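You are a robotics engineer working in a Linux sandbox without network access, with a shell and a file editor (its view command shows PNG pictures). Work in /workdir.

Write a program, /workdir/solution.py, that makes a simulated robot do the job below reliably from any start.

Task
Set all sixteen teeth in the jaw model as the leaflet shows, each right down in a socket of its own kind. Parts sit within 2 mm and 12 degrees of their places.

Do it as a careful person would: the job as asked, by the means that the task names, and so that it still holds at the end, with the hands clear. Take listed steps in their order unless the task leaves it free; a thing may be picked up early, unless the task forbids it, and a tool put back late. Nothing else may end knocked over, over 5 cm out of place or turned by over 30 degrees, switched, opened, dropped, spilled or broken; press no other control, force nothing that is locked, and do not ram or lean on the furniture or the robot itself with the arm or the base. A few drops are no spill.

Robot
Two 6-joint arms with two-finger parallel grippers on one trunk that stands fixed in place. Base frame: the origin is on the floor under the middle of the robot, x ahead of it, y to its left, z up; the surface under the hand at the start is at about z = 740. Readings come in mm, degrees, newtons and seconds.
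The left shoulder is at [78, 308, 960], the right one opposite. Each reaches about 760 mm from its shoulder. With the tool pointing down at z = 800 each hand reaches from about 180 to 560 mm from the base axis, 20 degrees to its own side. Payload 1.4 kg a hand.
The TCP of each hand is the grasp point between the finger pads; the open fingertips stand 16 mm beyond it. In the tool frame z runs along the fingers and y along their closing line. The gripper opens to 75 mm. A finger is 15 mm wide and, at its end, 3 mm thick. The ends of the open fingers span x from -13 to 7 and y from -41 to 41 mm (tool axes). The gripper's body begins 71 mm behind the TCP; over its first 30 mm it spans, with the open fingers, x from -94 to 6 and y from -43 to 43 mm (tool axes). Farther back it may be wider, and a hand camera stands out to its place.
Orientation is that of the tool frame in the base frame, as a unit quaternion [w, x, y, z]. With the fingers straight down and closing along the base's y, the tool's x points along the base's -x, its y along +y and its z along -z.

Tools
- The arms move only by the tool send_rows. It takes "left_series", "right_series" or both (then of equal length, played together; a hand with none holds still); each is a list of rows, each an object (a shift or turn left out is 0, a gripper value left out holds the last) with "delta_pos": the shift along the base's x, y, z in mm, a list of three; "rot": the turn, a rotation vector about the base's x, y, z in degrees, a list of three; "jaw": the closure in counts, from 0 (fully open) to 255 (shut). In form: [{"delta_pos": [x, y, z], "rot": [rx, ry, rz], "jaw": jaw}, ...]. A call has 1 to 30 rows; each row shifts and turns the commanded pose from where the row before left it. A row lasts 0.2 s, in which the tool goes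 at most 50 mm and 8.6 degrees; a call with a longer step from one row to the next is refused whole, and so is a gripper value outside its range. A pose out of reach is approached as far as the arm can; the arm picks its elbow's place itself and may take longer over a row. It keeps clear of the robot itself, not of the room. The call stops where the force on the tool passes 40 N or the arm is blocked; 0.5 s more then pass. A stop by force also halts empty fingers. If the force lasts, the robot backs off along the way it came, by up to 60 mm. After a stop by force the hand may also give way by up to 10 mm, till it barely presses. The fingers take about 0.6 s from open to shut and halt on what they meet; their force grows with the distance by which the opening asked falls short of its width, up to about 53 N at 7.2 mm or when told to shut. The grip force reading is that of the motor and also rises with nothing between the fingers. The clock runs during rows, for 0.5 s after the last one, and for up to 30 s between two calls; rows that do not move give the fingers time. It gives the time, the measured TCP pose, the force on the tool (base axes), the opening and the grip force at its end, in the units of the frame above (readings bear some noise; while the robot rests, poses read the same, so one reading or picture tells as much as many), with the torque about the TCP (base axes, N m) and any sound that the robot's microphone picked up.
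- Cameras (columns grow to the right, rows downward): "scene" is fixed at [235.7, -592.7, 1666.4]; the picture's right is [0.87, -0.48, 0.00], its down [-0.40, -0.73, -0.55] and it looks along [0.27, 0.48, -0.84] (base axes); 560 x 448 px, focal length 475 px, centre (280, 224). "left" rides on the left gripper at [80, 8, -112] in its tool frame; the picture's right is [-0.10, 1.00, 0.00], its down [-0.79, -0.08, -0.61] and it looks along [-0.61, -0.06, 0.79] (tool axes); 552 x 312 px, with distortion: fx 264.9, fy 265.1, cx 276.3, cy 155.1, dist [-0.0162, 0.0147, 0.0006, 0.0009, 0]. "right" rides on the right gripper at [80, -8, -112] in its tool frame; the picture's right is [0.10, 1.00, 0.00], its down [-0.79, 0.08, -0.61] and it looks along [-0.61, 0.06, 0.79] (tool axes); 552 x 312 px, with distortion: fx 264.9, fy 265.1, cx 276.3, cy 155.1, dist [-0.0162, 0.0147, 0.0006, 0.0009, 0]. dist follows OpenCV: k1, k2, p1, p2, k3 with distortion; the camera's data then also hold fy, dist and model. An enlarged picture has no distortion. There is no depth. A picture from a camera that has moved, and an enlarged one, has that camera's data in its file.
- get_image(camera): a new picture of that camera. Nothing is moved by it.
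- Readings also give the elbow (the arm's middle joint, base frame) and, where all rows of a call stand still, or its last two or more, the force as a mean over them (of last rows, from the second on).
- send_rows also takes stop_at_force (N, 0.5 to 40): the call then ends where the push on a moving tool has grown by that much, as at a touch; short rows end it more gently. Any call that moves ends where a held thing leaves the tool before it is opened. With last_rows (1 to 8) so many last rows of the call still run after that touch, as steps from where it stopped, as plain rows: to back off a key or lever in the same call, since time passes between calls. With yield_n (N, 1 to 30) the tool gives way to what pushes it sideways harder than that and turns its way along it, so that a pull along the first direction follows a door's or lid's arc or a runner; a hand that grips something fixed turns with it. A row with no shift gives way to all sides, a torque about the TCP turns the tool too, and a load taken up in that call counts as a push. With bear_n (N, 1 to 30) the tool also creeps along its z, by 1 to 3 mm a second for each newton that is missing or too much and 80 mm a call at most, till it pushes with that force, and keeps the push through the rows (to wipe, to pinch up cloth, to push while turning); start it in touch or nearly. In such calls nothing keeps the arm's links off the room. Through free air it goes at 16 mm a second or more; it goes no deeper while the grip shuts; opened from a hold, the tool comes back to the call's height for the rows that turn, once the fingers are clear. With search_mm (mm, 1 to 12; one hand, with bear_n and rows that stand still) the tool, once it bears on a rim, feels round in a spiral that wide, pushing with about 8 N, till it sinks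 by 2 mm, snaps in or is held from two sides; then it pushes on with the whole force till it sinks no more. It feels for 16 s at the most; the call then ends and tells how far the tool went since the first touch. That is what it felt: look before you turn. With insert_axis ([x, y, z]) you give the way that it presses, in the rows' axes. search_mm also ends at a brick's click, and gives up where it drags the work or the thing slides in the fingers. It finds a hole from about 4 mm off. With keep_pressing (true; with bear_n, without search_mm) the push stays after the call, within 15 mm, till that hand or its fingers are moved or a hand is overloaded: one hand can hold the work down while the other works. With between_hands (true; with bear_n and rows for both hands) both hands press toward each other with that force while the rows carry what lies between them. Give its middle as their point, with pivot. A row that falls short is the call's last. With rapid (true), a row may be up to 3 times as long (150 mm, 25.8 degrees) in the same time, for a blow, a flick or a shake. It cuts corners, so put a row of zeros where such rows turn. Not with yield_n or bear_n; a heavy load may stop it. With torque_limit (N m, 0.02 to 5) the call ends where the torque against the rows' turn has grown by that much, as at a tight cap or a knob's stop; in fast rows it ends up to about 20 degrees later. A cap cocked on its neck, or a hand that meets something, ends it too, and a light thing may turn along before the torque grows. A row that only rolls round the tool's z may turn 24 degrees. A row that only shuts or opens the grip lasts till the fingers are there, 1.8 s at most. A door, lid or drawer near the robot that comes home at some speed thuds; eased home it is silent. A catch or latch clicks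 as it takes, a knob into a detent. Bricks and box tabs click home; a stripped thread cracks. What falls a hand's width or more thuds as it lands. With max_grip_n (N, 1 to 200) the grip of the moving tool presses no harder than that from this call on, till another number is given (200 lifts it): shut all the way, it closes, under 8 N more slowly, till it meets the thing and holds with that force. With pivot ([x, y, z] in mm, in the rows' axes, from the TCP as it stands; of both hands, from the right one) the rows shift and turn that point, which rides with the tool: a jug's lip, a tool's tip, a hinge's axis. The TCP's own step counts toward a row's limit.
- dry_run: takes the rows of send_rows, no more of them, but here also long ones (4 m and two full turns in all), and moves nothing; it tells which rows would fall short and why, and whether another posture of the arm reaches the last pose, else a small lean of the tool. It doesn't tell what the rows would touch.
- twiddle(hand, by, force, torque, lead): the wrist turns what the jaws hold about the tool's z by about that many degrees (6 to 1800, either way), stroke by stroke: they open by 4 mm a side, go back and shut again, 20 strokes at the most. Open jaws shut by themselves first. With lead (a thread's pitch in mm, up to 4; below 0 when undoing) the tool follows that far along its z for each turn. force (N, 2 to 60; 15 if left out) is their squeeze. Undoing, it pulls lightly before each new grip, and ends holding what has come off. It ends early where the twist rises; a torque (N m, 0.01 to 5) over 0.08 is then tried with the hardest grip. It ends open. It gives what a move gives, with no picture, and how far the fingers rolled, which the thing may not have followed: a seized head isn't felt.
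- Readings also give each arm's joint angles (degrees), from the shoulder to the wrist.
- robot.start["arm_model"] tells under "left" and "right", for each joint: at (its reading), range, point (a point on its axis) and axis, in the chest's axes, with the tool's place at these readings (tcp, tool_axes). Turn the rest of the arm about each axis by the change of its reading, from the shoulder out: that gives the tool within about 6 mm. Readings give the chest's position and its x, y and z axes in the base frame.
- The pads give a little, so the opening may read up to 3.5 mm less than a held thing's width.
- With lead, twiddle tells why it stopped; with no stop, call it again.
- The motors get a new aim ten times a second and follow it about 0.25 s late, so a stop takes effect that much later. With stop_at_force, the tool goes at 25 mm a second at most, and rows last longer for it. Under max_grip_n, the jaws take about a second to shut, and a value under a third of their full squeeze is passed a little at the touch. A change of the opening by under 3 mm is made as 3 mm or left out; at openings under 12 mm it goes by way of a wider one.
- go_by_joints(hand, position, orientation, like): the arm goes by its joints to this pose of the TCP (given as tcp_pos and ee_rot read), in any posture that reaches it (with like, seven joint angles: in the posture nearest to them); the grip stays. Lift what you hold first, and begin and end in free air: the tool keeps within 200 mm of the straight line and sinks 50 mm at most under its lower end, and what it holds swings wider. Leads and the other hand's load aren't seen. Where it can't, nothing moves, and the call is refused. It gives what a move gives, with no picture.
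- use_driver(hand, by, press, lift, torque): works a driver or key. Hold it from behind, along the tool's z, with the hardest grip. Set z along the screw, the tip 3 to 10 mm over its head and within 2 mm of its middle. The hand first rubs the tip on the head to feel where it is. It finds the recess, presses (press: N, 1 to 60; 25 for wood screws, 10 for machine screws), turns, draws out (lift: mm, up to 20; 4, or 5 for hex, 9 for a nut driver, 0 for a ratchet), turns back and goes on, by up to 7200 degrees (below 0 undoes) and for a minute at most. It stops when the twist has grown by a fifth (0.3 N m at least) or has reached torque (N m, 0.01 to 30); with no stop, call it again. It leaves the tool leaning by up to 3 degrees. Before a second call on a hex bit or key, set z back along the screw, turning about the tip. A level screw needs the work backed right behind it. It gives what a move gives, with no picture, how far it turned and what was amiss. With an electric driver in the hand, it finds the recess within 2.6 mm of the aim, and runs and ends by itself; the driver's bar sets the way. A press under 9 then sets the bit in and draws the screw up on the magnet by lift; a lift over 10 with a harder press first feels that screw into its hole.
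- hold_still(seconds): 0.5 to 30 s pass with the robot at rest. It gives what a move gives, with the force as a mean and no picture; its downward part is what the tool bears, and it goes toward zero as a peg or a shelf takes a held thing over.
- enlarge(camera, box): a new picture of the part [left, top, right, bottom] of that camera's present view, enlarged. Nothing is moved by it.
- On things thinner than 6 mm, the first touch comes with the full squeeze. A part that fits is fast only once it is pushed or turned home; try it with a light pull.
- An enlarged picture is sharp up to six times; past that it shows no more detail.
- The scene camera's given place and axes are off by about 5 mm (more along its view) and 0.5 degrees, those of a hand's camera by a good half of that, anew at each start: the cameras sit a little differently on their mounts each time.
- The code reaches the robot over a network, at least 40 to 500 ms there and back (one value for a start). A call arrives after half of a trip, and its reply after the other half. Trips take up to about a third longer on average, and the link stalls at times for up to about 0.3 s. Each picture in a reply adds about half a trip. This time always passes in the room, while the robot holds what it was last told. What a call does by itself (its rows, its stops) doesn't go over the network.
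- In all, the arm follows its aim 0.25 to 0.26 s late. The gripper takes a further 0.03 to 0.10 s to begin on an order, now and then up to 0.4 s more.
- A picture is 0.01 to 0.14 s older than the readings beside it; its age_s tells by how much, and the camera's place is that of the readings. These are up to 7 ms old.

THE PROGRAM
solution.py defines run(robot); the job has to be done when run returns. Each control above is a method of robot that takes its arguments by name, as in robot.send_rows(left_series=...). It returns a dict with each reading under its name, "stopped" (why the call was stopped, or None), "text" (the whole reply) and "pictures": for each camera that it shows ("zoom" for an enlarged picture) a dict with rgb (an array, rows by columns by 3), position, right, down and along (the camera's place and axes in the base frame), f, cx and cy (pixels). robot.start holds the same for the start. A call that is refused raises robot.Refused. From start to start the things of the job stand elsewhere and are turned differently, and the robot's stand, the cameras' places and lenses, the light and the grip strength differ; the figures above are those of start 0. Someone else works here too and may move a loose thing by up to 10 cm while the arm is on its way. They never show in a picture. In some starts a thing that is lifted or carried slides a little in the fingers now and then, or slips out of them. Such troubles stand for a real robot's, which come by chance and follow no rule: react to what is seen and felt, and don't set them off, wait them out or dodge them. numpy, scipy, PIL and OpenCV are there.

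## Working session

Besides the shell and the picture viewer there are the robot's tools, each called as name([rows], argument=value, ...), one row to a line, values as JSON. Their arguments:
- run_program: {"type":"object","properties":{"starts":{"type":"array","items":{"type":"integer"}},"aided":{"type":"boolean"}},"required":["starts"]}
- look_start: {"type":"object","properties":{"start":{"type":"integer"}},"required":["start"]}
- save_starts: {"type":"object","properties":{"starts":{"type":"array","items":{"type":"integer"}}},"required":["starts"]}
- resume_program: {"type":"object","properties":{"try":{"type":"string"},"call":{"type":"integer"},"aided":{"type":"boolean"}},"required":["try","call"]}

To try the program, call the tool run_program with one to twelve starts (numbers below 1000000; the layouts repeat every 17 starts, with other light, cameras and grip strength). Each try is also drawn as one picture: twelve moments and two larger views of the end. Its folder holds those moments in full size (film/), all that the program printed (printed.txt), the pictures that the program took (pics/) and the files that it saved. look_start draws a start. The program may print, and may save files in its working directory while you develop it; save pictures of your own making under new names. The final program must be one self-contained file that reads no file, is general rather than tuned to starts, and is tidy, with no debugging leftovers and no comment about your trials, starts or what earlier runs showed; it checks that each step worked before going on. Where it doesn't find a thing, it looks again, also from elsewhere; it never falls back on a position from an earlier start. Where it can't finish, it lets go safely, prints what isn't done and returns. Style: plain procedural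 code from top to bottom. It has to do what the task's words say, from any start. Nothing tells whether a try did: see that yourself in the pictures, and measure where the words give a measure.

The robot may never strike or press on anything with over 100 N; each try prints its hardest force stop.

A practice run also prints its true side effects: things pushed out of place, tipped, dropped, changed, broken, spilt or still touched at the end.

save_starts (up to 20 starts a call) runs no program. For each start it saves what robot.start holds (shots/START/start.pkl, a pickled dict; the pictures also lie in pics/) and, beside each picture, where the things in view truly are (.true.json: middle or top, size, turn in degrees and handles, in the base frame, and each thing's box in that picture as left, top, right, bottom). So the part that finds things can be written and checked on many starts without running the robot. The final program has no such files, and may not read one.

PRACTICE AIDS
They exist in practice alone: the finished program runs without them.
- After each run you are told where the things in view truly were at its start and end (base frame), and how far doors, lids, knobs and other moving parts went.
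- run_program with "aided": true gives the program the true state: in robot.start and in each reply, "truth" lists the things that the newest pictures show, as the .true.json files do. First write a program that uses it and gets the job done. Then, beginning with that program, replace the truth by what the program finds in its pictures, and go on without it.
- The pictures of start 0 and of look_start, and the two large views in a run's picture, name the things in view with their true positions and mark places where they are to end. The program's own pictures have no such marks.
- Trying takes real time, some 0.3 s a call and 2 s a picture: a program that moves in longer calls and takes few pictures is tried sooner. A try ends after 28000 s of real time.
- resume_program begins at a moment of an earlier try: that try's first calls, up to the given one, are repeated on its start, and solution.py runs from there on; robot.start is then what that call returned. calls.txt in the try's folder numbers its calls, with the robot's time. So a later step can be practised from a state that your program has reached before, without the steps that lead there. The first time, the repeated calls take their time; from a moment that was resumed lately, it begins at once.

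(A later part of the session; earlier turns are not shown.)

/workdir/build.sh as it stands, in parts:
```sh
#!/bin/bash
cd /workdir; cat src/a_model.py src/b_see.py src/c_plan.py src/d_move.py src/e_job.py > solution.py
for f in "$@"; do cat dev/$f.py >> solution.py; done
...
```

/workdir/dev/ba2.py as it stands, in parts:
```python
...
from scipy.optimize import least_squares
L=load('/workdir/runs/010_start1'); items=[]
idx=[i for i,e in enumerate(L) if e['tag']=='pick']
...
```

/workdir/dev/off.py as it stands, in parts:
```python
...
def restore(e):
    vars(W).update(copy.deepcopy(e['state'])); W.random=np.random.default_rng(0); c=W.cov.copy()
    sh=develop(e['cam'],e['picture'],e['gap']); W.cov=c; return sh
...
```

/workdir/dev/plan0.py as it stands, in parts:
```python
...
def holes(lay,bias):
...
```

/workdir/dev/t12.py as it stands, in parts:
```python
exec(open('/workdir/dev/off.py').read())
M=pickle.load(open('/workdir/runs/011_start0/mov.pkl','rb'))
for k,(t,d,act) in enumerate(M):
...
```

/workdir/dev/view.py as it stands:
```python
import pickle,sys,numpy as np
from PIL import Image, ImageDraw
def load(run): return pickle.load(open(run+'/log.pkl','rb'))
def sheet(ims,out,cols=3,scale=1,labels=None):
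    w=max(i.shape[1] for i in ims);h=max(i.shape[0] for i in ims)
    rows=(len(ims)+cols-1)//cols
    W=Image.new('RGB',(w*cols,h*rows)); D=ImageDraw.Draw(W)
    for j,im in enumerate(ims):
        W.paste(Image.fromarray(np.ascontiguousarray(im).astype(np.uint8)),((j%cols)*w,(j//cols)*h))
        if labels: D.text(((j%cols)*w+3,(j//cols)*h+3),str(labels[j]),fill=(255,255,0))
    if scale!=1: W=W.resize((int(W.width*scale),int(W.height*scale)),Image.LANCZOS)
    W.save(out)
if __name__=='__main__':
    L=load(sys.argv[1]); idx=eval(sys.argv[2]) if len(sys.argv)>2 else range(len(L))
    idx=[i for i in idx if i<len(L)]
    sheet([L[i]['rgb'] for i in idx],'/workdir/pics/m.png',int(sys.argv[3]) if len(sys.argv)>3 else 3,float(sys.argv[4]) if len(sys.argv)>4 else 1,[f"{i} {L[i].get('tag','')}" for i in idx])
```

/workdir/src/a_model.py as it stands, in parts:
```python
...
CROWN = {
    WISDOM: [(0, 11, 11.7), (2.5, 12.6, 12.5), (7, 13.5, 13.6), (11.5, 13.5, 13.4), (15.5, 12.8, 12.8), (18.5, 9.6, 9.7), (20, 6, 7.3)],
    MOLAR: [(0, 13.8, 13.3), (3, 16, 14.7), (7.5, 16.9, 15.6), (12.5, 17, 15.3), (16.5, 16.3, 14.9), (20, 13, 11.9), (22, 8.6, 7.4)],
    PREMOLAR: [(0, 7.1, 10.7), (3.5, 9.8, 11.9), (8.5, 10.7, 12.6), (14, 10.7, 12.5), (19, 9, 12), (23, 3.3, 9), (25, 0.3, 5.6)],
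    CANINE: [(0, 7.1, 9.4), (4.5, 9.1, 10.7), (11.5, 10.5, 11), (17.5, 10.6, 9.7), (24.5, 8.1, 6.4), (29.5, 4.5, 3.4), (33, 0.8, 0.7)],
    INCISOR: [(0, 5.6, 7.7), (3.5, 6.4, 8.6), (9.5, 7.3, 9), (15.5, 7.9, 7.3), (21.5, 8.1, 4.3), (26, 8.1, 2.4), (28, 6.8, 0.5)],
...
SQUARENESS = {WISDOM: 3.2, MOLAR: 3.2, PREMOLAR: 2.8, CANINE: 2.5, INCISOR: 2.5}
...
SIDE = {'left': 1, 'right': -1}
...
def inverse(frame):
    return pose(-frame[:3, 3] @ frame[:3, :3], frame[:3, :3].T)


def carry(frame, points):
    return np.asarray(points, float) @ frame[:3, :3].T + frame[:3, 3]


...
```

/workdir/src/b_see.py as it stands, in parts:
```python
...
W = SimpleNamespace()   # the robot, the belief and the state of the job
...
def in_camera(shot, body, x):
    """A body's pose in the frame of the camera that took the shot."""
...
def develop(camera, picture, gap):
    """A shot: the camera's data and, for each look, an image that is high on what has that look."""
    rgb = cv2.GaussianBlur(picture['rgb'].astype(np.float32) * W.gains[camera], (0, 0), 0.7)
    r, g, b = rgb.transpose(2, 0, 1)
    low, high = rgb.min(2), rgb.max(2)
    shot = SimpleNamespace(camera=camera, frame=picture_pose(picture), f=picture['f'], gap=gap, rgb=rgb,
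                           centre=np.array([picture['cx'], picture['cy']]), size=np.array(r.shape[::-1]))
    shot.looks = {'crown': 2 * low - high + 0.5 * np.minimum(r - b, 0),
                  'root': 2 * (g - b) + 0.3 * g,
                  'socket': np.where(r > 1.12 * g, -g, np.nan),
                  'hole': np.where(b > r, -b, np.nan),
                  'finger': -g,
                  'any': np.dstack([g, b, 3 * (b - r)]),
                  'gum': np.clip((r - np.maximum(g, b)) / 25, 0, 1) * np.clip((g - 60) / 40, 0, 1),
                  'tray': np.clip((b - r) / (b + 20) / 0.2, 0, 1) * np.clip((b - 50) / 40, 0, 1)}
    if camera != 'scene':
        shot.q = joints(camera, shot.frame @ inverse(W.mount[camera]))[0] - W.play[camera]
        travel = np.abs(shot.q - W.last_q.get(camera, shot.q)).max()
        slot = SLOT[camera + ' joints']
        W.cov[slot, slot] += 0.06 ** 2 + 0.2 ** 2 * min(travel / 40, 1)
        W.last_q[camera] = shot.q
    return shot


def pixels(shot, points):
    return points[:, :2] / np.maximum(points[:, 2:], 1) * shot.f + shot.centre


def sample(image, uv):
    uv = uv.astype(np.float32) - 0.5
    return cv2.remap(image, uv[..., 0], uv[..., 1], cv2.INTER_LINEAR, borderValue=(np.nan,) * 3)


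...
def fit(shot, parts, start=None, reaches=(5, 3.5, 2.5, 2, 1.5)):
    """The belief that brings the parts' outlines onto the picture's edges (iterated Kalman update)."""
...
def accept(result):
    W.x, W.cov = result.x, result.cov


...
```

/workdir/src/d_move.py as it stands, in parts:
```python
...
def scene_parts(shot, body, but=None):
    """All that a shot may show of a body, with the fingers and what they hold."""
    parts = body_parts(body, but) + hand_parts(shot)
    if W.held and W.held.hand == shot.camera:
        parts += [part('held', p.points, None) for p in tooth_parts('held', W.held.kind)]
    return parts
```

```bash
cd /workdir && python3 - <<'E'
p='src/b_see.py'; s=open(p).read()
s=s.replace("np.where(r > 1.12 * g, -g, np.nan)","np.where((r > 1.12 * g) | (g > 150), -g, np.nan)")
s=s.replace("""                  'finger': -g,
""","""                  'finger': -g,
                  'white': (b + 5) / (np.maximum(r, b) + 5) * low / (np.minimum(r, b) + 1),
""")
open(p,'w').write(s)
E
cat > dev/t13.py <<'E'
exec(open('/workdir/dev/off.py').read())
import glob
def profile(sh,hole):
    T=in_camera(sh,hole.body,W.x)@hole.frame; cam=inverse(T)[:3,3]; out=[]
    a=np.arctan2(cam[1],cam[0]); C=np.array(CROWN[hole.kind]); pw=SQUARENESS[hole.kind]
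    for z in (0,1,2,3,4,6,8):
        A,B=np.interp(z,C[:,0],C[:,1]),np.interp(z,C[:,0],C[:,2]); an=a+np.linspace(-.5,.5,7)
        r=(abs(np.cos(an)/A)**pw+abs(np.sin(an)/B)**pw)**(-1/pw)
        c=sample(sh.rgb,pixels(sh,carry(T,np.stack([r*np.cos(an),r*np.sin(an),z+0*r],1)))[None])[0]
        out.append(np.median(c.min(1)/(c.max(1)+1)))
    return np.array(out)
for run in ['010_start1']+['011_start%d'%k for k in (4,7,6,2)]:
    L=load('/workdir/runs/'+run); prev=None
    for i,e in enumerate(L):
        S=e['state']; full=[h.full for h in S['holes'][:16]]
        if prev and full!=prev:
            k=[a!=b for a,b in zip(full,prev)].index(True); S.setdefault('play',{h:np.zeros(6) for h in SIDE})
            sh=restore(e); accept(fit(sh,scene_parts(sh,'jaw'))); p1=profile(sh,W.holes[k])
            e0=L[i-2]; e0['state'].setdefault('play',S['play']); sh=restore(e0); accept(fit(sh,scene_parts(sh,'jaw')))
            print(run,i,W.holes[k].kind[:3],p1,'before',profile(sh,W.holes[k])[1:5])
        prev=full
E
python3 dev/t13.py
```

```text
010_start1 18 wis [0.35 0.38 0.4  0.45 0.49 0.54 0.6 ] before [0.18 0.22 0.22 0.29]
010_start1 26 wis [0.34 0.35 0.35 0.41 0.44 0.51 0.56] before [0.22 0.23 0.23 0.28]
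010_start1 33 mol [0.39 0.4  0.4  0.41 0.46 0.55 0.6 ] before [0.08 0.1  0.12 0.12]
010_start1 41 mol [0.37 0.39 0.38 0.39 0.43 0.51 0.55] before [0.15 0.14 0.14 0.17]
010_start1 48 mol [0.89 0.89 0.89 0.89 0.88 0.89 0.9 ] before [0.88 0.88 0.87 0.87]
010_start1 55 mol [0.92 0.92 0.92 0.92 0.91 0.9  0.9 ] before [0.91 0.91 0.91 0.91]
010_start1 63 pre [0.47 0.47 0.47 0.48 0.51 0.59 0.64] before [0.06 0.04 0.04 0.06]
010_start1 71 pre [0.89 0.89 0.88 0.88 0.88 0.9  0.91] before [0.88 0.88 0.88 0.88]
010_start1 79 pre [0.42 0.43 0.43 0.43 0.46 0.57 0.64] before [0.15 0.16 0.16 0.16]
010_start1 87 pre [0.9  0.9  0.9  0.9  0.89 0.89 0.86] before [0.92 0.92 0.91 0.92]
010_start1 94 can [0.44 0.47 0.5  0.54 0.58 0.64 0.66] before [0.06 0.08 0.11 0.12]
010_start1 100 can [0.4  0.45 0.47 0.49 0.52 0.6  0.64] before [0.43 0.33 0.22 0.18]
010_start1 107 inc [0.53 0.62 0.69 0.72 0.74 0.77 0.79] before [0.17 0.18 0.18 0.2 ]
010_start1 115 inc [0.92 0.92 0.91 0.91 0.92 0.91 0.91] before [0.92 0.92 0.92 0.92]
010_start1 123 inc [0.61 0.62 0.63 0.64 0.66 0.71 0.74] before [0.21 0.19 0.19 0.19]
010_start1 131 inc [0.45 0.51 0.57 0.61 0.65 0.71 0.76] before [0.12 0.07 0.12 0.14]
011_start4 16 wis [0.34 0.43 0.39 0.4  0.47 0.55 0.58] before [0.33 0.32 0.32 0.32]
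011_start4 22 wis [0.38 0.35 0.41 0.43 0.47 0.52 0.57] before [0.47 0.4  0.41 0.42]
011_start4 28 mol [0.35 0.43 0.42 0.4  0.45 0.55 0.58] before [0.44 0.35 0.26 0.22]
011_start4 35 mol [0.42 0.36 0.36 0.41 0.43 0.5  0.56] before [0.25 0.26 0.27 0.28]
011_start4 41 mol [0.28 0.29 0.31 0.32 0.42 0.51 0.6 ] before [0.42 0.38 0.34 0.21]
011_start7 18 wis [0.36 0.39 0.41 0.45 0.48 0.59 0.69] before [0.19 0.19 0.18 0.17]
011_start7 24 wis [0.4  0.41 0.41 0.47 0.52 0.6  0.66] before [0.55 0.46 0.37 0.37]
011_start7 30 mol [0.41 0.4  0.4  0.37 0.47 0.56 0.64] before [0.54 0.54 0.53 0.42]
011_start7 37 mol [0.43 0.43 0.41 0.41 0.47 0.57 0.62] before [0.18 0.21 0.21 0.19]
011_start7 43 mol [0.5  0.5  0.5  0.47 0.5  0.57 0.66] before [0.52 0.55 0.56 0.49]
011_start6 16 wis [0.45 0.46 0.43 0.46 0.52 0.58 0.64] before [0.38 0.38 0.38 0.38]
011_start2 17 wis [0.4  0.38 0.42 0.44 0.48 0.54 0.58] before [0.19 0.22 0.26 0.26]
```

```bash
cd /workdir && ls && wc -l src/* dev/* && cat build.sh && cat src/a_model.py
```

```text
__pycache__
build.sh
dev
lay.py
mont.py
pics
runs
shots
solution.py
src
start0
    140 src/a_model.py
    318 src/b_see.py
    149 src/c_plan.py
    152 src/d_move.py
    163 src/e_job.py
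     49 dev/ba.py
     27 dev/ba2.py
     36 dev/baf.py
     14 dev/e1.py
     28 dev/e2.py
     33 dev/e3.py
     20 dev/env.py
     26 dev/findjaw.py
     29 dev/fitjaw.py
     69 dev/fitjaw2.py
     67 dev/hooks.py
      1 dev/jawfit.pkl
      2 dev/jawposes.pkl
     23 dev/keep.pkl
   4734 dev/kin1.pkl
     61 dev/kin1.py
   5313 dev/kin2.pkl
     28 dev/kin2.py
     31 dev/kin3.py
     19 dev/kin4.py
     40 dev/kin5.py
     51 dev/layouts.pkl
     27 dev/lays.py
     90 dev/lib0.py
     26 dev/lib1.py
     27 dev/lib2.py
     25 dev/off.py
     12 dev/ov.py
    117 dev/plan0.py
     16 dev/plan1.py
     37 dev/reach.py
     16 dev/rect.py
     37 dev/replay.py
     15 dev/t1.py
      8 dev/t10.py
      8 dev/t11.py
      5 dev/t12.py
     21 dev/t13.py
      9 dev/t2.py
     19 dev/t3.py
      9 dev/t4.py
     10 dev/t5.py
     13 dev/t6.py
     18 dev/t7.py
      8 dev/t8.py
      9 dev/t9.py
     16 dev/view.py
  12221 total
#!/bin/bash
cd /workdir; cat src/a_model.py src/b_see.py src/c_plan.py src/d_move.py src/e_job.py > solution.py
for f in "$@"; do cat dev/$f.py >> solution.py; done
python3 -m py_compile solution.py && wc -l solution.py
"""Set sixteen teeth from two trays into the jaw model, in the order of the leaflet."""
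import itertools
from types import SimpleNamespace

import cv2
import numpy as np
from scipy.optimize import linear_sum_assignment
from scipy.spatial.transform import Rotation

# ---------------------------------------------------------------- the things (mm, degrees)

ORDER = ('wisdom tooth', 'molar', 'premolar', 'canine', 'incisor')
WISDOM, MOLAR, PREMOLAR, CANINE, INCISOR = ORDER
TABLE_Z, TRAY_Z, GUM_Z = 740.0, 776.0, 802.0

# A tooth's frame: origin in the middle of its neck, x along the row of teeth, z up.
# A crown is a stack of rounded rectangles: height, half size in x, half size in y.
CROWN = {
    WISDOM: [(0, 11, 11.7), (2.5, 12.6, 12.5), (7, 13.5, 13.6), (11.5, 13.5, 13.4), (15.5, 12.8, 12.8), (18.5, 9.6, 9.7), (20, 6, 7.3)],
    MOLAR: [(0, 13.8, 13.3), (3, 16, 14.7), (7.5, 16.9, 15.6), (12.5, 17, 15.3), (16.5, 16.3, 14.9), (20, 13, 11.9), (22, 8.6, 7.4)],
    PREMOLAR: [(0, 7.1, 10.7), (3.5, 9.8, 11.9), (8.5, 10.7, 12.6), (14, 10.7, 12.5), (19, 9, 12), (23, 3.3, 9), (25, 0.3, 5.6)],
    CANINE: [(0, 7.1, 9.4), (4.5, 9.1, 10.7), (11.5, 10.5, 11), (17.5, 10.6, 9.7), (24.5, 8.1, 6.4), (29.5, 4.5, 3.4), (33, 0.8, 0.7)],
    INCISOR: [(0, 5.6, 7.7), (3.5, 6.4, 8.6), (9.5, 7.3, 9), (15.5, 7.9, 7.3), (21.5, 8.1, 4.3), (26, 8.1, 2.4), (28, 6.8, 0.5)],
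}
SQUARENESS = {WISDOM: 3.2, MOLAR: 3.2, PREMOLAR: 2.8, CANINE: 2.5, INCISOR: 2.5}
ROOT = 27.7   # length; it tapers from the neck to a flat tip of these half sizes
TIP = {WISDOM: (5.7, 5.7), MOLAR: (7.2, 7), PREMOLAR: (3.3, 5), CANINE: (3.5, 4.5), INCISOR: (2.4, 3.4)}
MOUTH = {WISDOM: (11.8, 12.5), MOLAR: (14.6, 14.1), PREMOLAR: (7.95, 11.6), CANINE: (8, 10.4), INCISOR: (6.5, 8.65)}

# One half of the jaw; origin between the front sockets, x to the back: kind, x, y, turn.
SOCKETS = [(INCISOR, 0.0, 10.5, 82.4), (INCISOR, 5.7, 30.6, 64.0), (CANINE, 20.3, 48.5, 37.8),
           (PREMOLAR, 41.5, 61.2, 26.4), (PREMOLAR, 63.5, 70.8, 19.8), (MOLAR, 92.7, 79.7, 15.7),
           (MOLAR, 128.5, 89.0, 13.2), (WISDOM, 161.1, 96.4, 12.4)]
TRAY_HALF = (116, 66)
TRAY_HOLES = [(x, y) for y in (-33, 33) for x in (-87, -29, 29, 87)]
TRAYS = ('tray 1', 'tray 2')

# ---------------------------------------------------------------- the robot

SIDE = {'left': 1, 'right': -1}
WRIST = np.array([-44, 0, -166.3])   # in the tool's frame
UPPER_ARM, FOREARM, ELBOW_BEND, WRIST_LINK = 264.0, 252.2, 13.77, 74.0
PLAY = np.array([0.1, 0.03, 0, 0, 0, 0])   # how far each joint trails its reading after a move
# A finger's sections: tool z, x of its back edge, thickness. Its front edge is at x = 7.
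FINGER = np.array([(16, -6, 3), (6, -13, 4), (0, -19, 5), (-15, -33, 10), (-33, -52, 19), (-44, -72, 27), (-52, -90, 33)])
# Corners of a fingertip: tool x, distance outward from the pad, tool z.
FINGERTIP = np.array([(5.9, 0, 15.1), (-4.6, 0, 15.7), (6.6, 1, 15.6), (6.5, 2.9, 15.8), (-6, 1, 16), (7, 0, -8), (6.8, 6.5, -8), (-24.7, 0, -8.2)])


# ---------------------------------------------------------------- geometry

def turn(vector):
    return cv2.Rodrigues(np.radians(np.asarray(vector, float)))[0]


def turn_of(rotation):
    return np.degrees(cv2.Rodrigues(np.ascontiguousarray(rotation))[0].ravel())


def pose(place=(0, 0, 0), rotation=np.eye(3)):
    result = np.eye(4)
    result[:3, :3], result[:3, 3] = rotation, place
    return result


def nudge(values):
    """The pose of a shift and a turn, six numbers."""
    return pose(values[:3], turn(values[3:]))


def flat(x, y, z, yaw):
    return pose((x, y, z), turn([0, 0, yaw]))


def inverse(frame):
    return pose(-frame[:3, 3] @ frame[:3, :3], frame[:3, :3].T)


def carry(frame, points):
    return np.asarray(points, float) @ frame[:3, :3].T + frame[:3, 3]


def raised(frame, height):
    return pose((0, 0, height)) @ frame


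def pointing(yaw, pitch, roll=0):
    """Fingers down, then leant away from the camera by pitch and sideways by roll."""
    return turn([0, 0, yaw]) @ turn([0, -pitch, 0]) @ turn([roll, 0, 0]) @ np.diag([-1.0, 1, -1])


def rings(sections, power=2.8):
    """Points round a stack of rounded rectangles."""
    angle = np.linspace(0, 2 * np.pi, 24, endpoint=False)
    c, s = np.cos(angle), np.sin(angle)
    radius = (abs(c) ** power + abs(s) ** power) ** (-1 / power)
    return np.concatenate([np.stack([a * radius * c, b * radius * s, z + 0 * c], 1) for z, a, b in sections])


def crown_points(kind):
    return rings(CROWN[kind], SQUARENESS[kind])


def root_points(kind):
    return rings([CROWN[kind][0], (-ROOT, *TIP[kind])], 2.4)


# ---------------------------------------------------------------- kinematics

def forward(hand, q):
    """The tool's pose at these joint angles."""
    side = SIDE[hand]
    lean = np.radians([q[1], q[1] + q[2] - ELBOW_BEND, q[1] + q[2] + q[3]])
    links = np.array([UPPER_ARM, FOREARM, WRIST_LINK])
    swing = turn([0, 0, -side * q[0]])
    wrist = np.array([60, side * 300, 960]) + swing @ [20 + links @ np.sin(lean), 0, links @ np.cos(lean)]
    rotation = (swing @ turn([0, np.degrees(lean[2]) - 180, 0]) @ turn([side * (q[4] - 90), 0, 0])
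                @ turn([0, 0, side * q[5]]) @ np.diag([-1.0, 1, -1]))
    return pose(wrist - rotation @ WRIST, rotation)


def joints(hand, frame):
    """Joint angles for one pose or an array of poses, and the reach that is left over."""
    side, rotation = SIDE[hand], frame[..., :3, :3]
    wrist = frame[..., :3, 3] + rotation @ WRIST - [60, side * 300, 960]
    swing = np.arctan2(wrist[..., 1], wrist[..., 0])
    c, s = np.cos(swing)[..., None], np.sin(swing)[..., None]
    out = c * rotation[..., 0, :] + s * rotation[..., 1, :]
    across = c * rotation[..., 1, :] - s * rotation[..., 0, :]
    up = rotation[..., 2, :]
    lean = np.arctan2(out[..., 2], up[..., 2]) % (2 * np.pi)
    r = np.hypot(wrist[..., 0], wrist[..., 1]) - 20 - WRIST_LINK * np.sin(lean)
    z = wrist[..., 2] - WRIST_LINK * np.cos(lean)
    bend = np.arccos(np.clip((r * r + z * z - UPPER_ARM ** 2 - FOREARM ** 2) / (2 * UPPER_ARM * FOREARM), -1, 1))
    upper = np.arctan2(r, z) - np.arctan2(FOREARM * np.sin(bend), UPPER_ARM + FOREARM * np.cos(bend))
    axis = np.sin(lean)[..., None] * up - np.cos(lean)[..., None] * out
    q = np.stack([-side * swing, upper, bend, lean - upper - bend, side * np.arcsin(np.clip(across[..., 2], -1, 1)),
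                  -side * np.arctan2(axis[..., 1], -axis[..., 0])], -1)
    return np.degrees(q) + [0, 0, ELBOW_BEND, -ELBOW_BEND, 90, 0], UPPER_ARM + FOREARM - np.hypot(r, z)
```

```bash
cd /workdir && cat src/b_see.py
```

```text
# ---------------------------------------------------------------- what is believed
# One Kalman filter holds all that is uncertain: each arm's joint errors, base and camera mount,
# the scene camera's place, the places of jaw and trays, and how the held tooth sits in the fingers.

SPREAD = {'scene': [6, 6, 6, 0.5, 0.5, 0.5], 'tooth': [1, 1, 1, 1, 1, 1]}
for _name in ('jaw',) + TRAYS:
    SPREAD[_name] = [15, 15, 0.5, 4]
for _name in SIDE:
    SPREAD[_name + ' joints'] = [1.2, 1.5, 1.5, 3, 2.5, 2.5]
    SPREAD[_name + ' base'] = [10, 8, 6, 0.3, 0.3, 0.3]
    SPREAD[_name + ' camera'] = [4, 4, 5, 0.3, 0.3, 0.3]
_ends = np.cumsum([len(spread) for spread in SPREAD.values()])
SLOT = {name: np.arange(end - len(SPREAD[name]), end) for name, end in zip(SPREAD, _ends)}

W = SimpleNamespace()   # the robot, the belief and the state of the job


def believe(name, values, spread):
    """Forget what was known of this part of the belief and start from these values."""
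    slot = SLOT[name]
    W.x[slot] = values
    W.cov[slot, :] = W.cov[:, slot] = 0
    W.cov[slot, slot] = np.square(spread)


def true_tool(hand, q, x):
    return nudge(x[SLOT[hand + ' base']]) @ forward(hand, q + x[SLOT[hand + ' joints']])


def read_joints(hand, frame):
    """The readings at which the tool truly is at this pose, and the reach left over."""
    q, spare = joints(hand, inverse(nudge(W.x[SLOT[hand + ' base']])) @ frame)
    return q - W.x[SLOT[hand + ' joints']] + W.play[hand], spare


def thing(name, x=None):
    return flat(*(W.x if x is None else x)[SLOT[name]])


def seat(hole):
    return thing(hole.body) @ hole.frame


def camera_pose(shot, x):
    if shot.camera == 'scene':
        return shot.frame @ nudge(x[SLOT['scene']])
    return true_tool(shot.camera, shot.q, x) @ W.mount[shot.camera] @ nudge(x[SLOT[shot.camera + ' camera']])


def in_camera(shot, body, x):
    """A body's pose in the frame of the camera that took the shot."""
    if body in ('tool', 'held'):
        tool = inverse(W.mount[shot.camera] @ nudge(x[SLOT[shot.camera + ' camera']]))
        return tool if body == 'tool' else tool @ W.tooth @ nudge(x[SLOT['tooth']])
    if body == 'tooth':
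        return inverse(camera_pose(shot, x)) @ W.tooth @ nudge(x[SLOT['tooth']])
    return inverse(camera_pose(shot, x)) @ thing(body, x)


# ---------------------------------------------------------------- pictures

def picture_pose(picture):
    u, _, v = np.linalg.svd(np.array([picture['right'], picture['down'], picture['along']]).T)
    return pose(picture['position'], u @ v)


def grey_gains(rgb):
    """Channel gains that take out a camera's colour cast and exposure."""
    pixels = rgb.reshape(-1, 3).astype(np.float32)
    pixels = pixels[(pixels.min(1) > 70) & (pixels.max(1) < 245) & (pixels.max(1) < 1.3 * pixels.min(1))]
    cast = np.median(pixels / pixels.mean(1, keepdims=True), 0)
    return (1 / cast).astype(np.float32)


def develop(camera, picture, gap):
    """A shot: the camera's data and, for each look, an image that is high on what has that look."""
    rgb = cv2.GaussianBlur(picture['rgb'].astype(np.float32) * W.gains[camera], (0, 0), 0.7)
    r, g, b = rgb.transpose(2, 0, 1)
    low, high = rgb.min(2), rgb.max(2)
    shot = SimpleNamespace(camera=camera, frame=picture_pose(picture), f=picture['f'], gap=gap, rgb=rgb,
                           centre=np.array([picture['cx'], picture['cy']]), size=np.array(r.shape[::-1]))
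    shot.looks = {'crown': 2 * low - high + 0.5 * np.minimum(r - b, 0),
                  'root': 2 * (g - b) + 0.3 * g,
                  'socket': np.where((r > 1.12 * g) | (g > 150), -g, np.nan),
                  'hole': np.where(b > r, -b, np.nan),
                  'finger': -g,
                  'white': (b + 5) / (np.maximum(r, b) + 5) * low / (np.minimum(r, b) + 1),
                  'any': np.dstack([g, b, 3 * (b - r)]),
                  'gum': np.clip((r - np.maximum(g, b)) / 25, 0, 1) * np.clip((g - 60) / 40, 0, 1),
                  'tray': np.clip((b - r) / (b + 20) / 0.2, 0, 1) * np.clip((b - 50) / 40, 0, 1)}
    if camera != 'scene':
        shot.q = joints(camera, shot.frame @ inverse(W.mount[camera]))[0] - W.play[camera]
        travel = np.abs(shot.q - W.last_q.get(camera, shot.q)).max()
        slot = SLOT[camera + ' joints']
        W.cov[slot, slot] += 0.06 ** 2 + 0.2 ** 2 * min(travel / 40, 1)
        W.last_q[camera] = shot.q
    return shot


def pixels(shot, points):
    return points[:, :2] / np.maximum(points[:, 2:], 1) * shot.f + shot.centre


def sample(image, uv):
    uv = uv.astype(np.float32) - 0.5
    return cv2.remap(image, uv[..., 0], uv[..., 1], cv2.INTER_LINEAR, borderValue=(np.nan,) * 3)


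# ---------------------------------------------------------------- fitting outlines
# A part is a convex set of points on a body, with a look (or None, if it only hides others).

def part(body, points, look, hole=None):
    return SimpleNamespace(body=body, points=points, look=look, hole=hole)


def hole_part(hole, kind, full):
    if full:
        return part(hole.body, carry(hole.frame, crown_points(kind)), 'crown', hole)
    return part(hole.body, carry(hole.frame, rings([(0, *MOUTH[kind])])), 'socket' if hole.body == 'jaw' else 'hole', hole)


def rim_part(tray):
    return part(tray, np.array([(x * TRAY_HALF[0], y * TRAY_HALF[1], 0.0) for x in (1, -1) for y in (1, -1)]), 'any')


def body_parts(body, but=None):
    parts = [hole_part(hole, hole.kind, hole.full) for hole in W.holes if hole.body == body and hole is not but]
    return parts if body == 'jaw' else parts + [rim_part(body)]


def tooth_parts(body, kind):
    return [part(body, crown_points(kind), 'crown'), part(body, root_points(kind), 'root')]


def hand_parts(shot, look=None):
    """The fingers and the gripper's body, as a hand's own camera sees them."""
    if shot.camera == 'scene':
        return []
    shank = [(x, y, z) for z, back, thick in [(-6, -24, 7), *FINGER[3:]] for x in (back, 7) for y in (0, thick)]
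    parts = [part('tool', np.array(list(itertools.product((-94, 8), (-75, 75), (-55, -85))), float), None)]
    for side in (1, -1):
        for points, its_look in ((shank, None), (FINGERTIP, look)):
            parts.append(part('tool', (np.array(points) + [0, shot.gap / 2, 0]) * [1, side, 1], its_look))
    return parts


def outlines(shot, parts, x):
    """For each part, points along what can be seen of its outline, with their pixels and outward normals."""
    frames = {body: in_camera(shot, body, x) for body in {p.body for p in parts}}
    seen = [carry(frames[p.body], p.points) for p in parts]
    hidden = np.zeros(shot.size[::-1], np.uint8)
    result = []
    depth = [np.linalg.norm(points.mean(0)) + 1000 * ((p.look == 'any') - (p.body == 'held')) for p, points in zip(parts, seen)]
    for i in np.argsort(depth):
        if seen[i][:, 2].min() < 15:
            continue
        corners = pixels(shot, seen[i])
        hull = cv2.convexHull(corners.astype(np.float32), returnPoints=False).ravel()
        if parts[i].look:
            hull = np.append(hull, hull[0])
            sides = np.diff(corners[hull], axis=0)
            lengths = np.linalg.norm(sides, axis=1) + 1e-9
            along = np.append(0, np.cumsum(lengths))
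            scale = shot.f / seen[i][:, 2].mean()
            at = np.arange(0.3, along[-1], max(1.5 * scale, 2))
            points = np.stack([np.interp(at, along, column) for column in parts[i].points[hull].T], 1)
            normal = (sides[:, ::-1] * [1, -1] / lengths[:, None])[np.searchsorted(along, at) - 1]
            uv = pixels(shot, carry(frames[parts[i].body], points))
            free = ((uv > 3) & (uv < shot.size - 3)).all(1)
            free[free] = hidden[uv[free, 1].astype(int), uv[free, 0].astype(int)] == 0
            if free.any():
                result.append(SimpleNamespace(part=parts[i], points=points[free], uv=uv[free], normal=normal[free],
                                              scale=scale, share=free.mean()))
        border = [np.round(np.clip(corners[hull], -5000, 5000)).astype(np.int32)]
        cv2.fillPoly(hidden, border, 1)
        cv2.polylines(hidden, border, True, 1, 2)
    return result


def find_edges(shot, line, reach):
    """How many pixels outside each outline point the picture shows an edge; nan where it shows none."""
    reach = max(reach * line.scale, 2.0)
    steps, half = np.linspace(-reach, reach, 41), max(1.0, reach / 6)
    inner, outer = (sample(shot.looks[line.part.look], line.uv[:, None] + line.normal[:, None] * (steps + d)[:, None])
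                    for d in (-half, half))
    contrast = np.nan_to_num(inner - outer)
    if contrast.ndim == 3:
        contrast = np.abs(contrast).max(2)
    best = (contrast * (1 - 0.4 * (steps / reach) ** 2)).argmax(1)
    good = (contrast[np.arange(len(best)), best] > 10) & (best > 0) & (best < 40)
    return np.where(good, steps[best], np.nan)


def agreement(shot, lines):
    """The share of the outline points at which the picture shows an edge, and their number."""
    hits = [np.abs(find_edges(shot, line, 2.5)) < max(0.7 * line.scale, 0.7) for line in lines]
    return (np.concatenate(hits).mean(), sum(map(len, hits))) if hits else (0.0, 0)


def evidence(shot, line, reach, frame, slopes, step):
    """Normal equations from one outline. It may be a little off as a whole: wider, or shifted."""
    offset = find_edges(shot, line, reach)
    good = np.isfinite(offset)
    offset, normal, points = offset[good], line.normal[good], np.pad(line.points[good], ((0, 0), (0, 1)), constant_values=1)
    seen = points @ frame[:3].T
    outward = np.column_stack([normal, -(normal * seen[:, :2]).sum(1) / seen[:, 2]]) * shot.f / seen[:, 2:]
    slope = np.einsum('kij,mj,mi->mk', slopes[:, :3], points, outward)
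    rows = np.column_stack([slope, np.hypot(0.15, 0.25 * line.scale) * np.column_stack([normal, np.full(len(normal), 1.5)])])
    weighted = rows.T / (0.4 ** 2 + (0.5 * line.scale) ** 2 + (offset * 3 / reach) ** 2)
    normals = weighted @ np.column_stack([rows, offset + slope @ step])
    normals[-3:, -4:-1] += np.eye(3)
    normals = normals[:-3] - normals[:-3, -4:-1] @ np.linalg.solve(normals[-3:, -4:-1], normals[-3:])
    return normals[:, :-4], normals[:, -1]


def fit(shot, parts, start=None, reaches=(5, 3.5, 2.5, 2, 1.5)):
    """The belief that brings the parts' outlines onto the picture's edges (iterated Kalman update)."""
    x = (W.x if start is None else start).copy()
    bodies = {p.body for p in parts if p.look}
    names = [body for body in bodies if body in SLOT] + ['tooth'] * ('held' in bodies)
    names += ['scene'] if shot.camera == 'scene' else [shot.camera + what for what in (' joints', ' base', ' camera')]
    used, eye = np.concatenate([SLOT[name] for name in names]), np.eye(len(x))
    for reach in reaches:
        frames = {body: in_camera(shot, body, x) for body in bodies}
        slopes = {body: np.array([(in_camera(shot, body, x + 0.01 * eye[k]) - frames[body]) / 0.01 for k in used]) for body in bodies}
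        information, pull = 0 * eye, 0 * x
        for line in outlines(shot, parts, x):
            more, towards = evidence(shot, line, reach, frames[line.part.body], slopes[line.part.body], (x - W.x)[used])
            information[np.ix_(used, used)] += more
            pull[used] += towards
        cov = np.linalg.solve(eye + W.cov @ information, W.cov)
        x = W.x + cov @ pull
    lines = outlines(shot, parts, x)
    share, count = agreement(shot, lines)
    return SimpleNamespace(x=x, cov=(cov + cov.T) / 2, lines=lines, share=share, count=count)


def best_fit(shot, parts, enough, tries=20):
    """A fit from the belief and, while none is good enough, from guesses round it."""
    best = None
    for attempt in range(tries):
        guess = W.random.multivariate_normal(W.x, 4 * W.cov, check_valid='ignore') if attempt else W.x
        result = fit(shot, parts, guess, (8, 5, 3.5, 2.5, 2, 1.5))
        if best is None or result.share * result.count > best.share * best.count:
            best = result
        if best.share > enough:
            break
    best.attempt = attempt
    return best


def accept(result):
    W.x, W.cov = result.x, result.cov


# ---------------------------------------------------------------- searching for jaw and trays

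def top_view(shot, x, look, middle, half, z, step):
    """The picture as seen from above on the plane at height z; rows run along x, columns along y."""
    grid = np.arange(-half, half + 1, step)
    points = np.stack(np.meshgrid(middle[0] + grid, middle[1] + grid, [z], indexing='ij'), -1).reshape(-1, 3)
    uv = pixels(shot, carry(inverse(camera_pose(shot, x)), points)).reshape(len(grid), len(grid), 2)
    return np.nan_to_num(sample(shot.looks[look], uv))


def template(body, yaw, half, step):
    """High where the gum, or a tray's top, would show from above; low in the holes and round about."""
    image = np.zeros((2 * int(half / step) + 1,) * 2, np.float32)

    def corners(points):
        return [np.round(carry(flat(0, 0, 0, yaw), points)[:, 1::-1] / step + len(image) // 2).astype(np.int32)]

    holes = [hole for hole in W.holes if hole.body == body]
    if body == 'jaw':
        arch = corners(sorted((hole.frame[:3, 3] for hole in holes), key=lambda place: place[1]))
        cv2.polylines(image, arch, False, -0.5, int(64 / step))
        cv2.polylines(image, arch, False, 1, int(42 / step))
    else:
        for border, value in ((22, -0.7), (0, 1)):
            a, b = np.add(TRAY_HALF, border)
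            cv2.fillPoly(image, corners([(a, b, 0), (-a, b, 0), (-a, -b, 0), (a, -b, 0)]), value)
    for hole in holes:
        cv2.fillPoly(image, corners(carry(hole.frame, rings([(0, *MOUTH[hole.kind])]))), -1.5)
    return image


def likeliest(shot, x, body, span, yaws, keep_off=()):
    """The belief x with the body put where the picture most looks like it, within span of its place."""
    step, half = 3, 222 if body == 'jaw' else 165
    span, middle = step * int(span / step), x[SLOT[body]]
    view = top_view(shot, x, 'gum' if body == 'jaw' else 'tray', middle, span + half, middle[2], step)
    scores = np.array([cv2.matchTemplate(view, template(body, yaw, half, step), cv2.TM_CCORR) for yaw in yaws])
    grid = np.arange(-span, span + 1, step)
    xs, ys = np.meshgrid(middle[0] + grid, middle[1] + grid, indexing='ij')
    for place, radius in keep_off:
        scores[:, np.hypot(xs - place[0], ys - place[1]) < radius] = -np.inf
    k, i, j = np.unravel_index(scores.argmax(), scores.shape)
    x = x.copy()
    x[SLOT[body]] = xs[i, j], ys[i, j], middle[2], yaws[k]
    return x


def lock_on(shot, body, parts, enough=0.85, tries=40):
    """Fit a body that may be centimetres from where it is believed, from many guesses."""
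    best = None
    for attempt in range(tries):
        guess = W.random.multivariate_normal(W.x, W.cov, check_valid='ignore') if attempt else W.x
        guess = likeliest(shot, guess, body, 48, guess[SLOT[body]][3] + np.arange(-10, 11, 2.5))
        guess[SLOT[body][:2]] += W.random.normal(0, 3, 2)
        result = fit(shot, parts, guess, (9, 7, 5, 3.5, 2.5, 2, 1.5))
        if best is None or result.share * result.count > best.share * best.count:
            best = result
        if best.share > enough:
            break
    best.attempt = attempt
    return best
```

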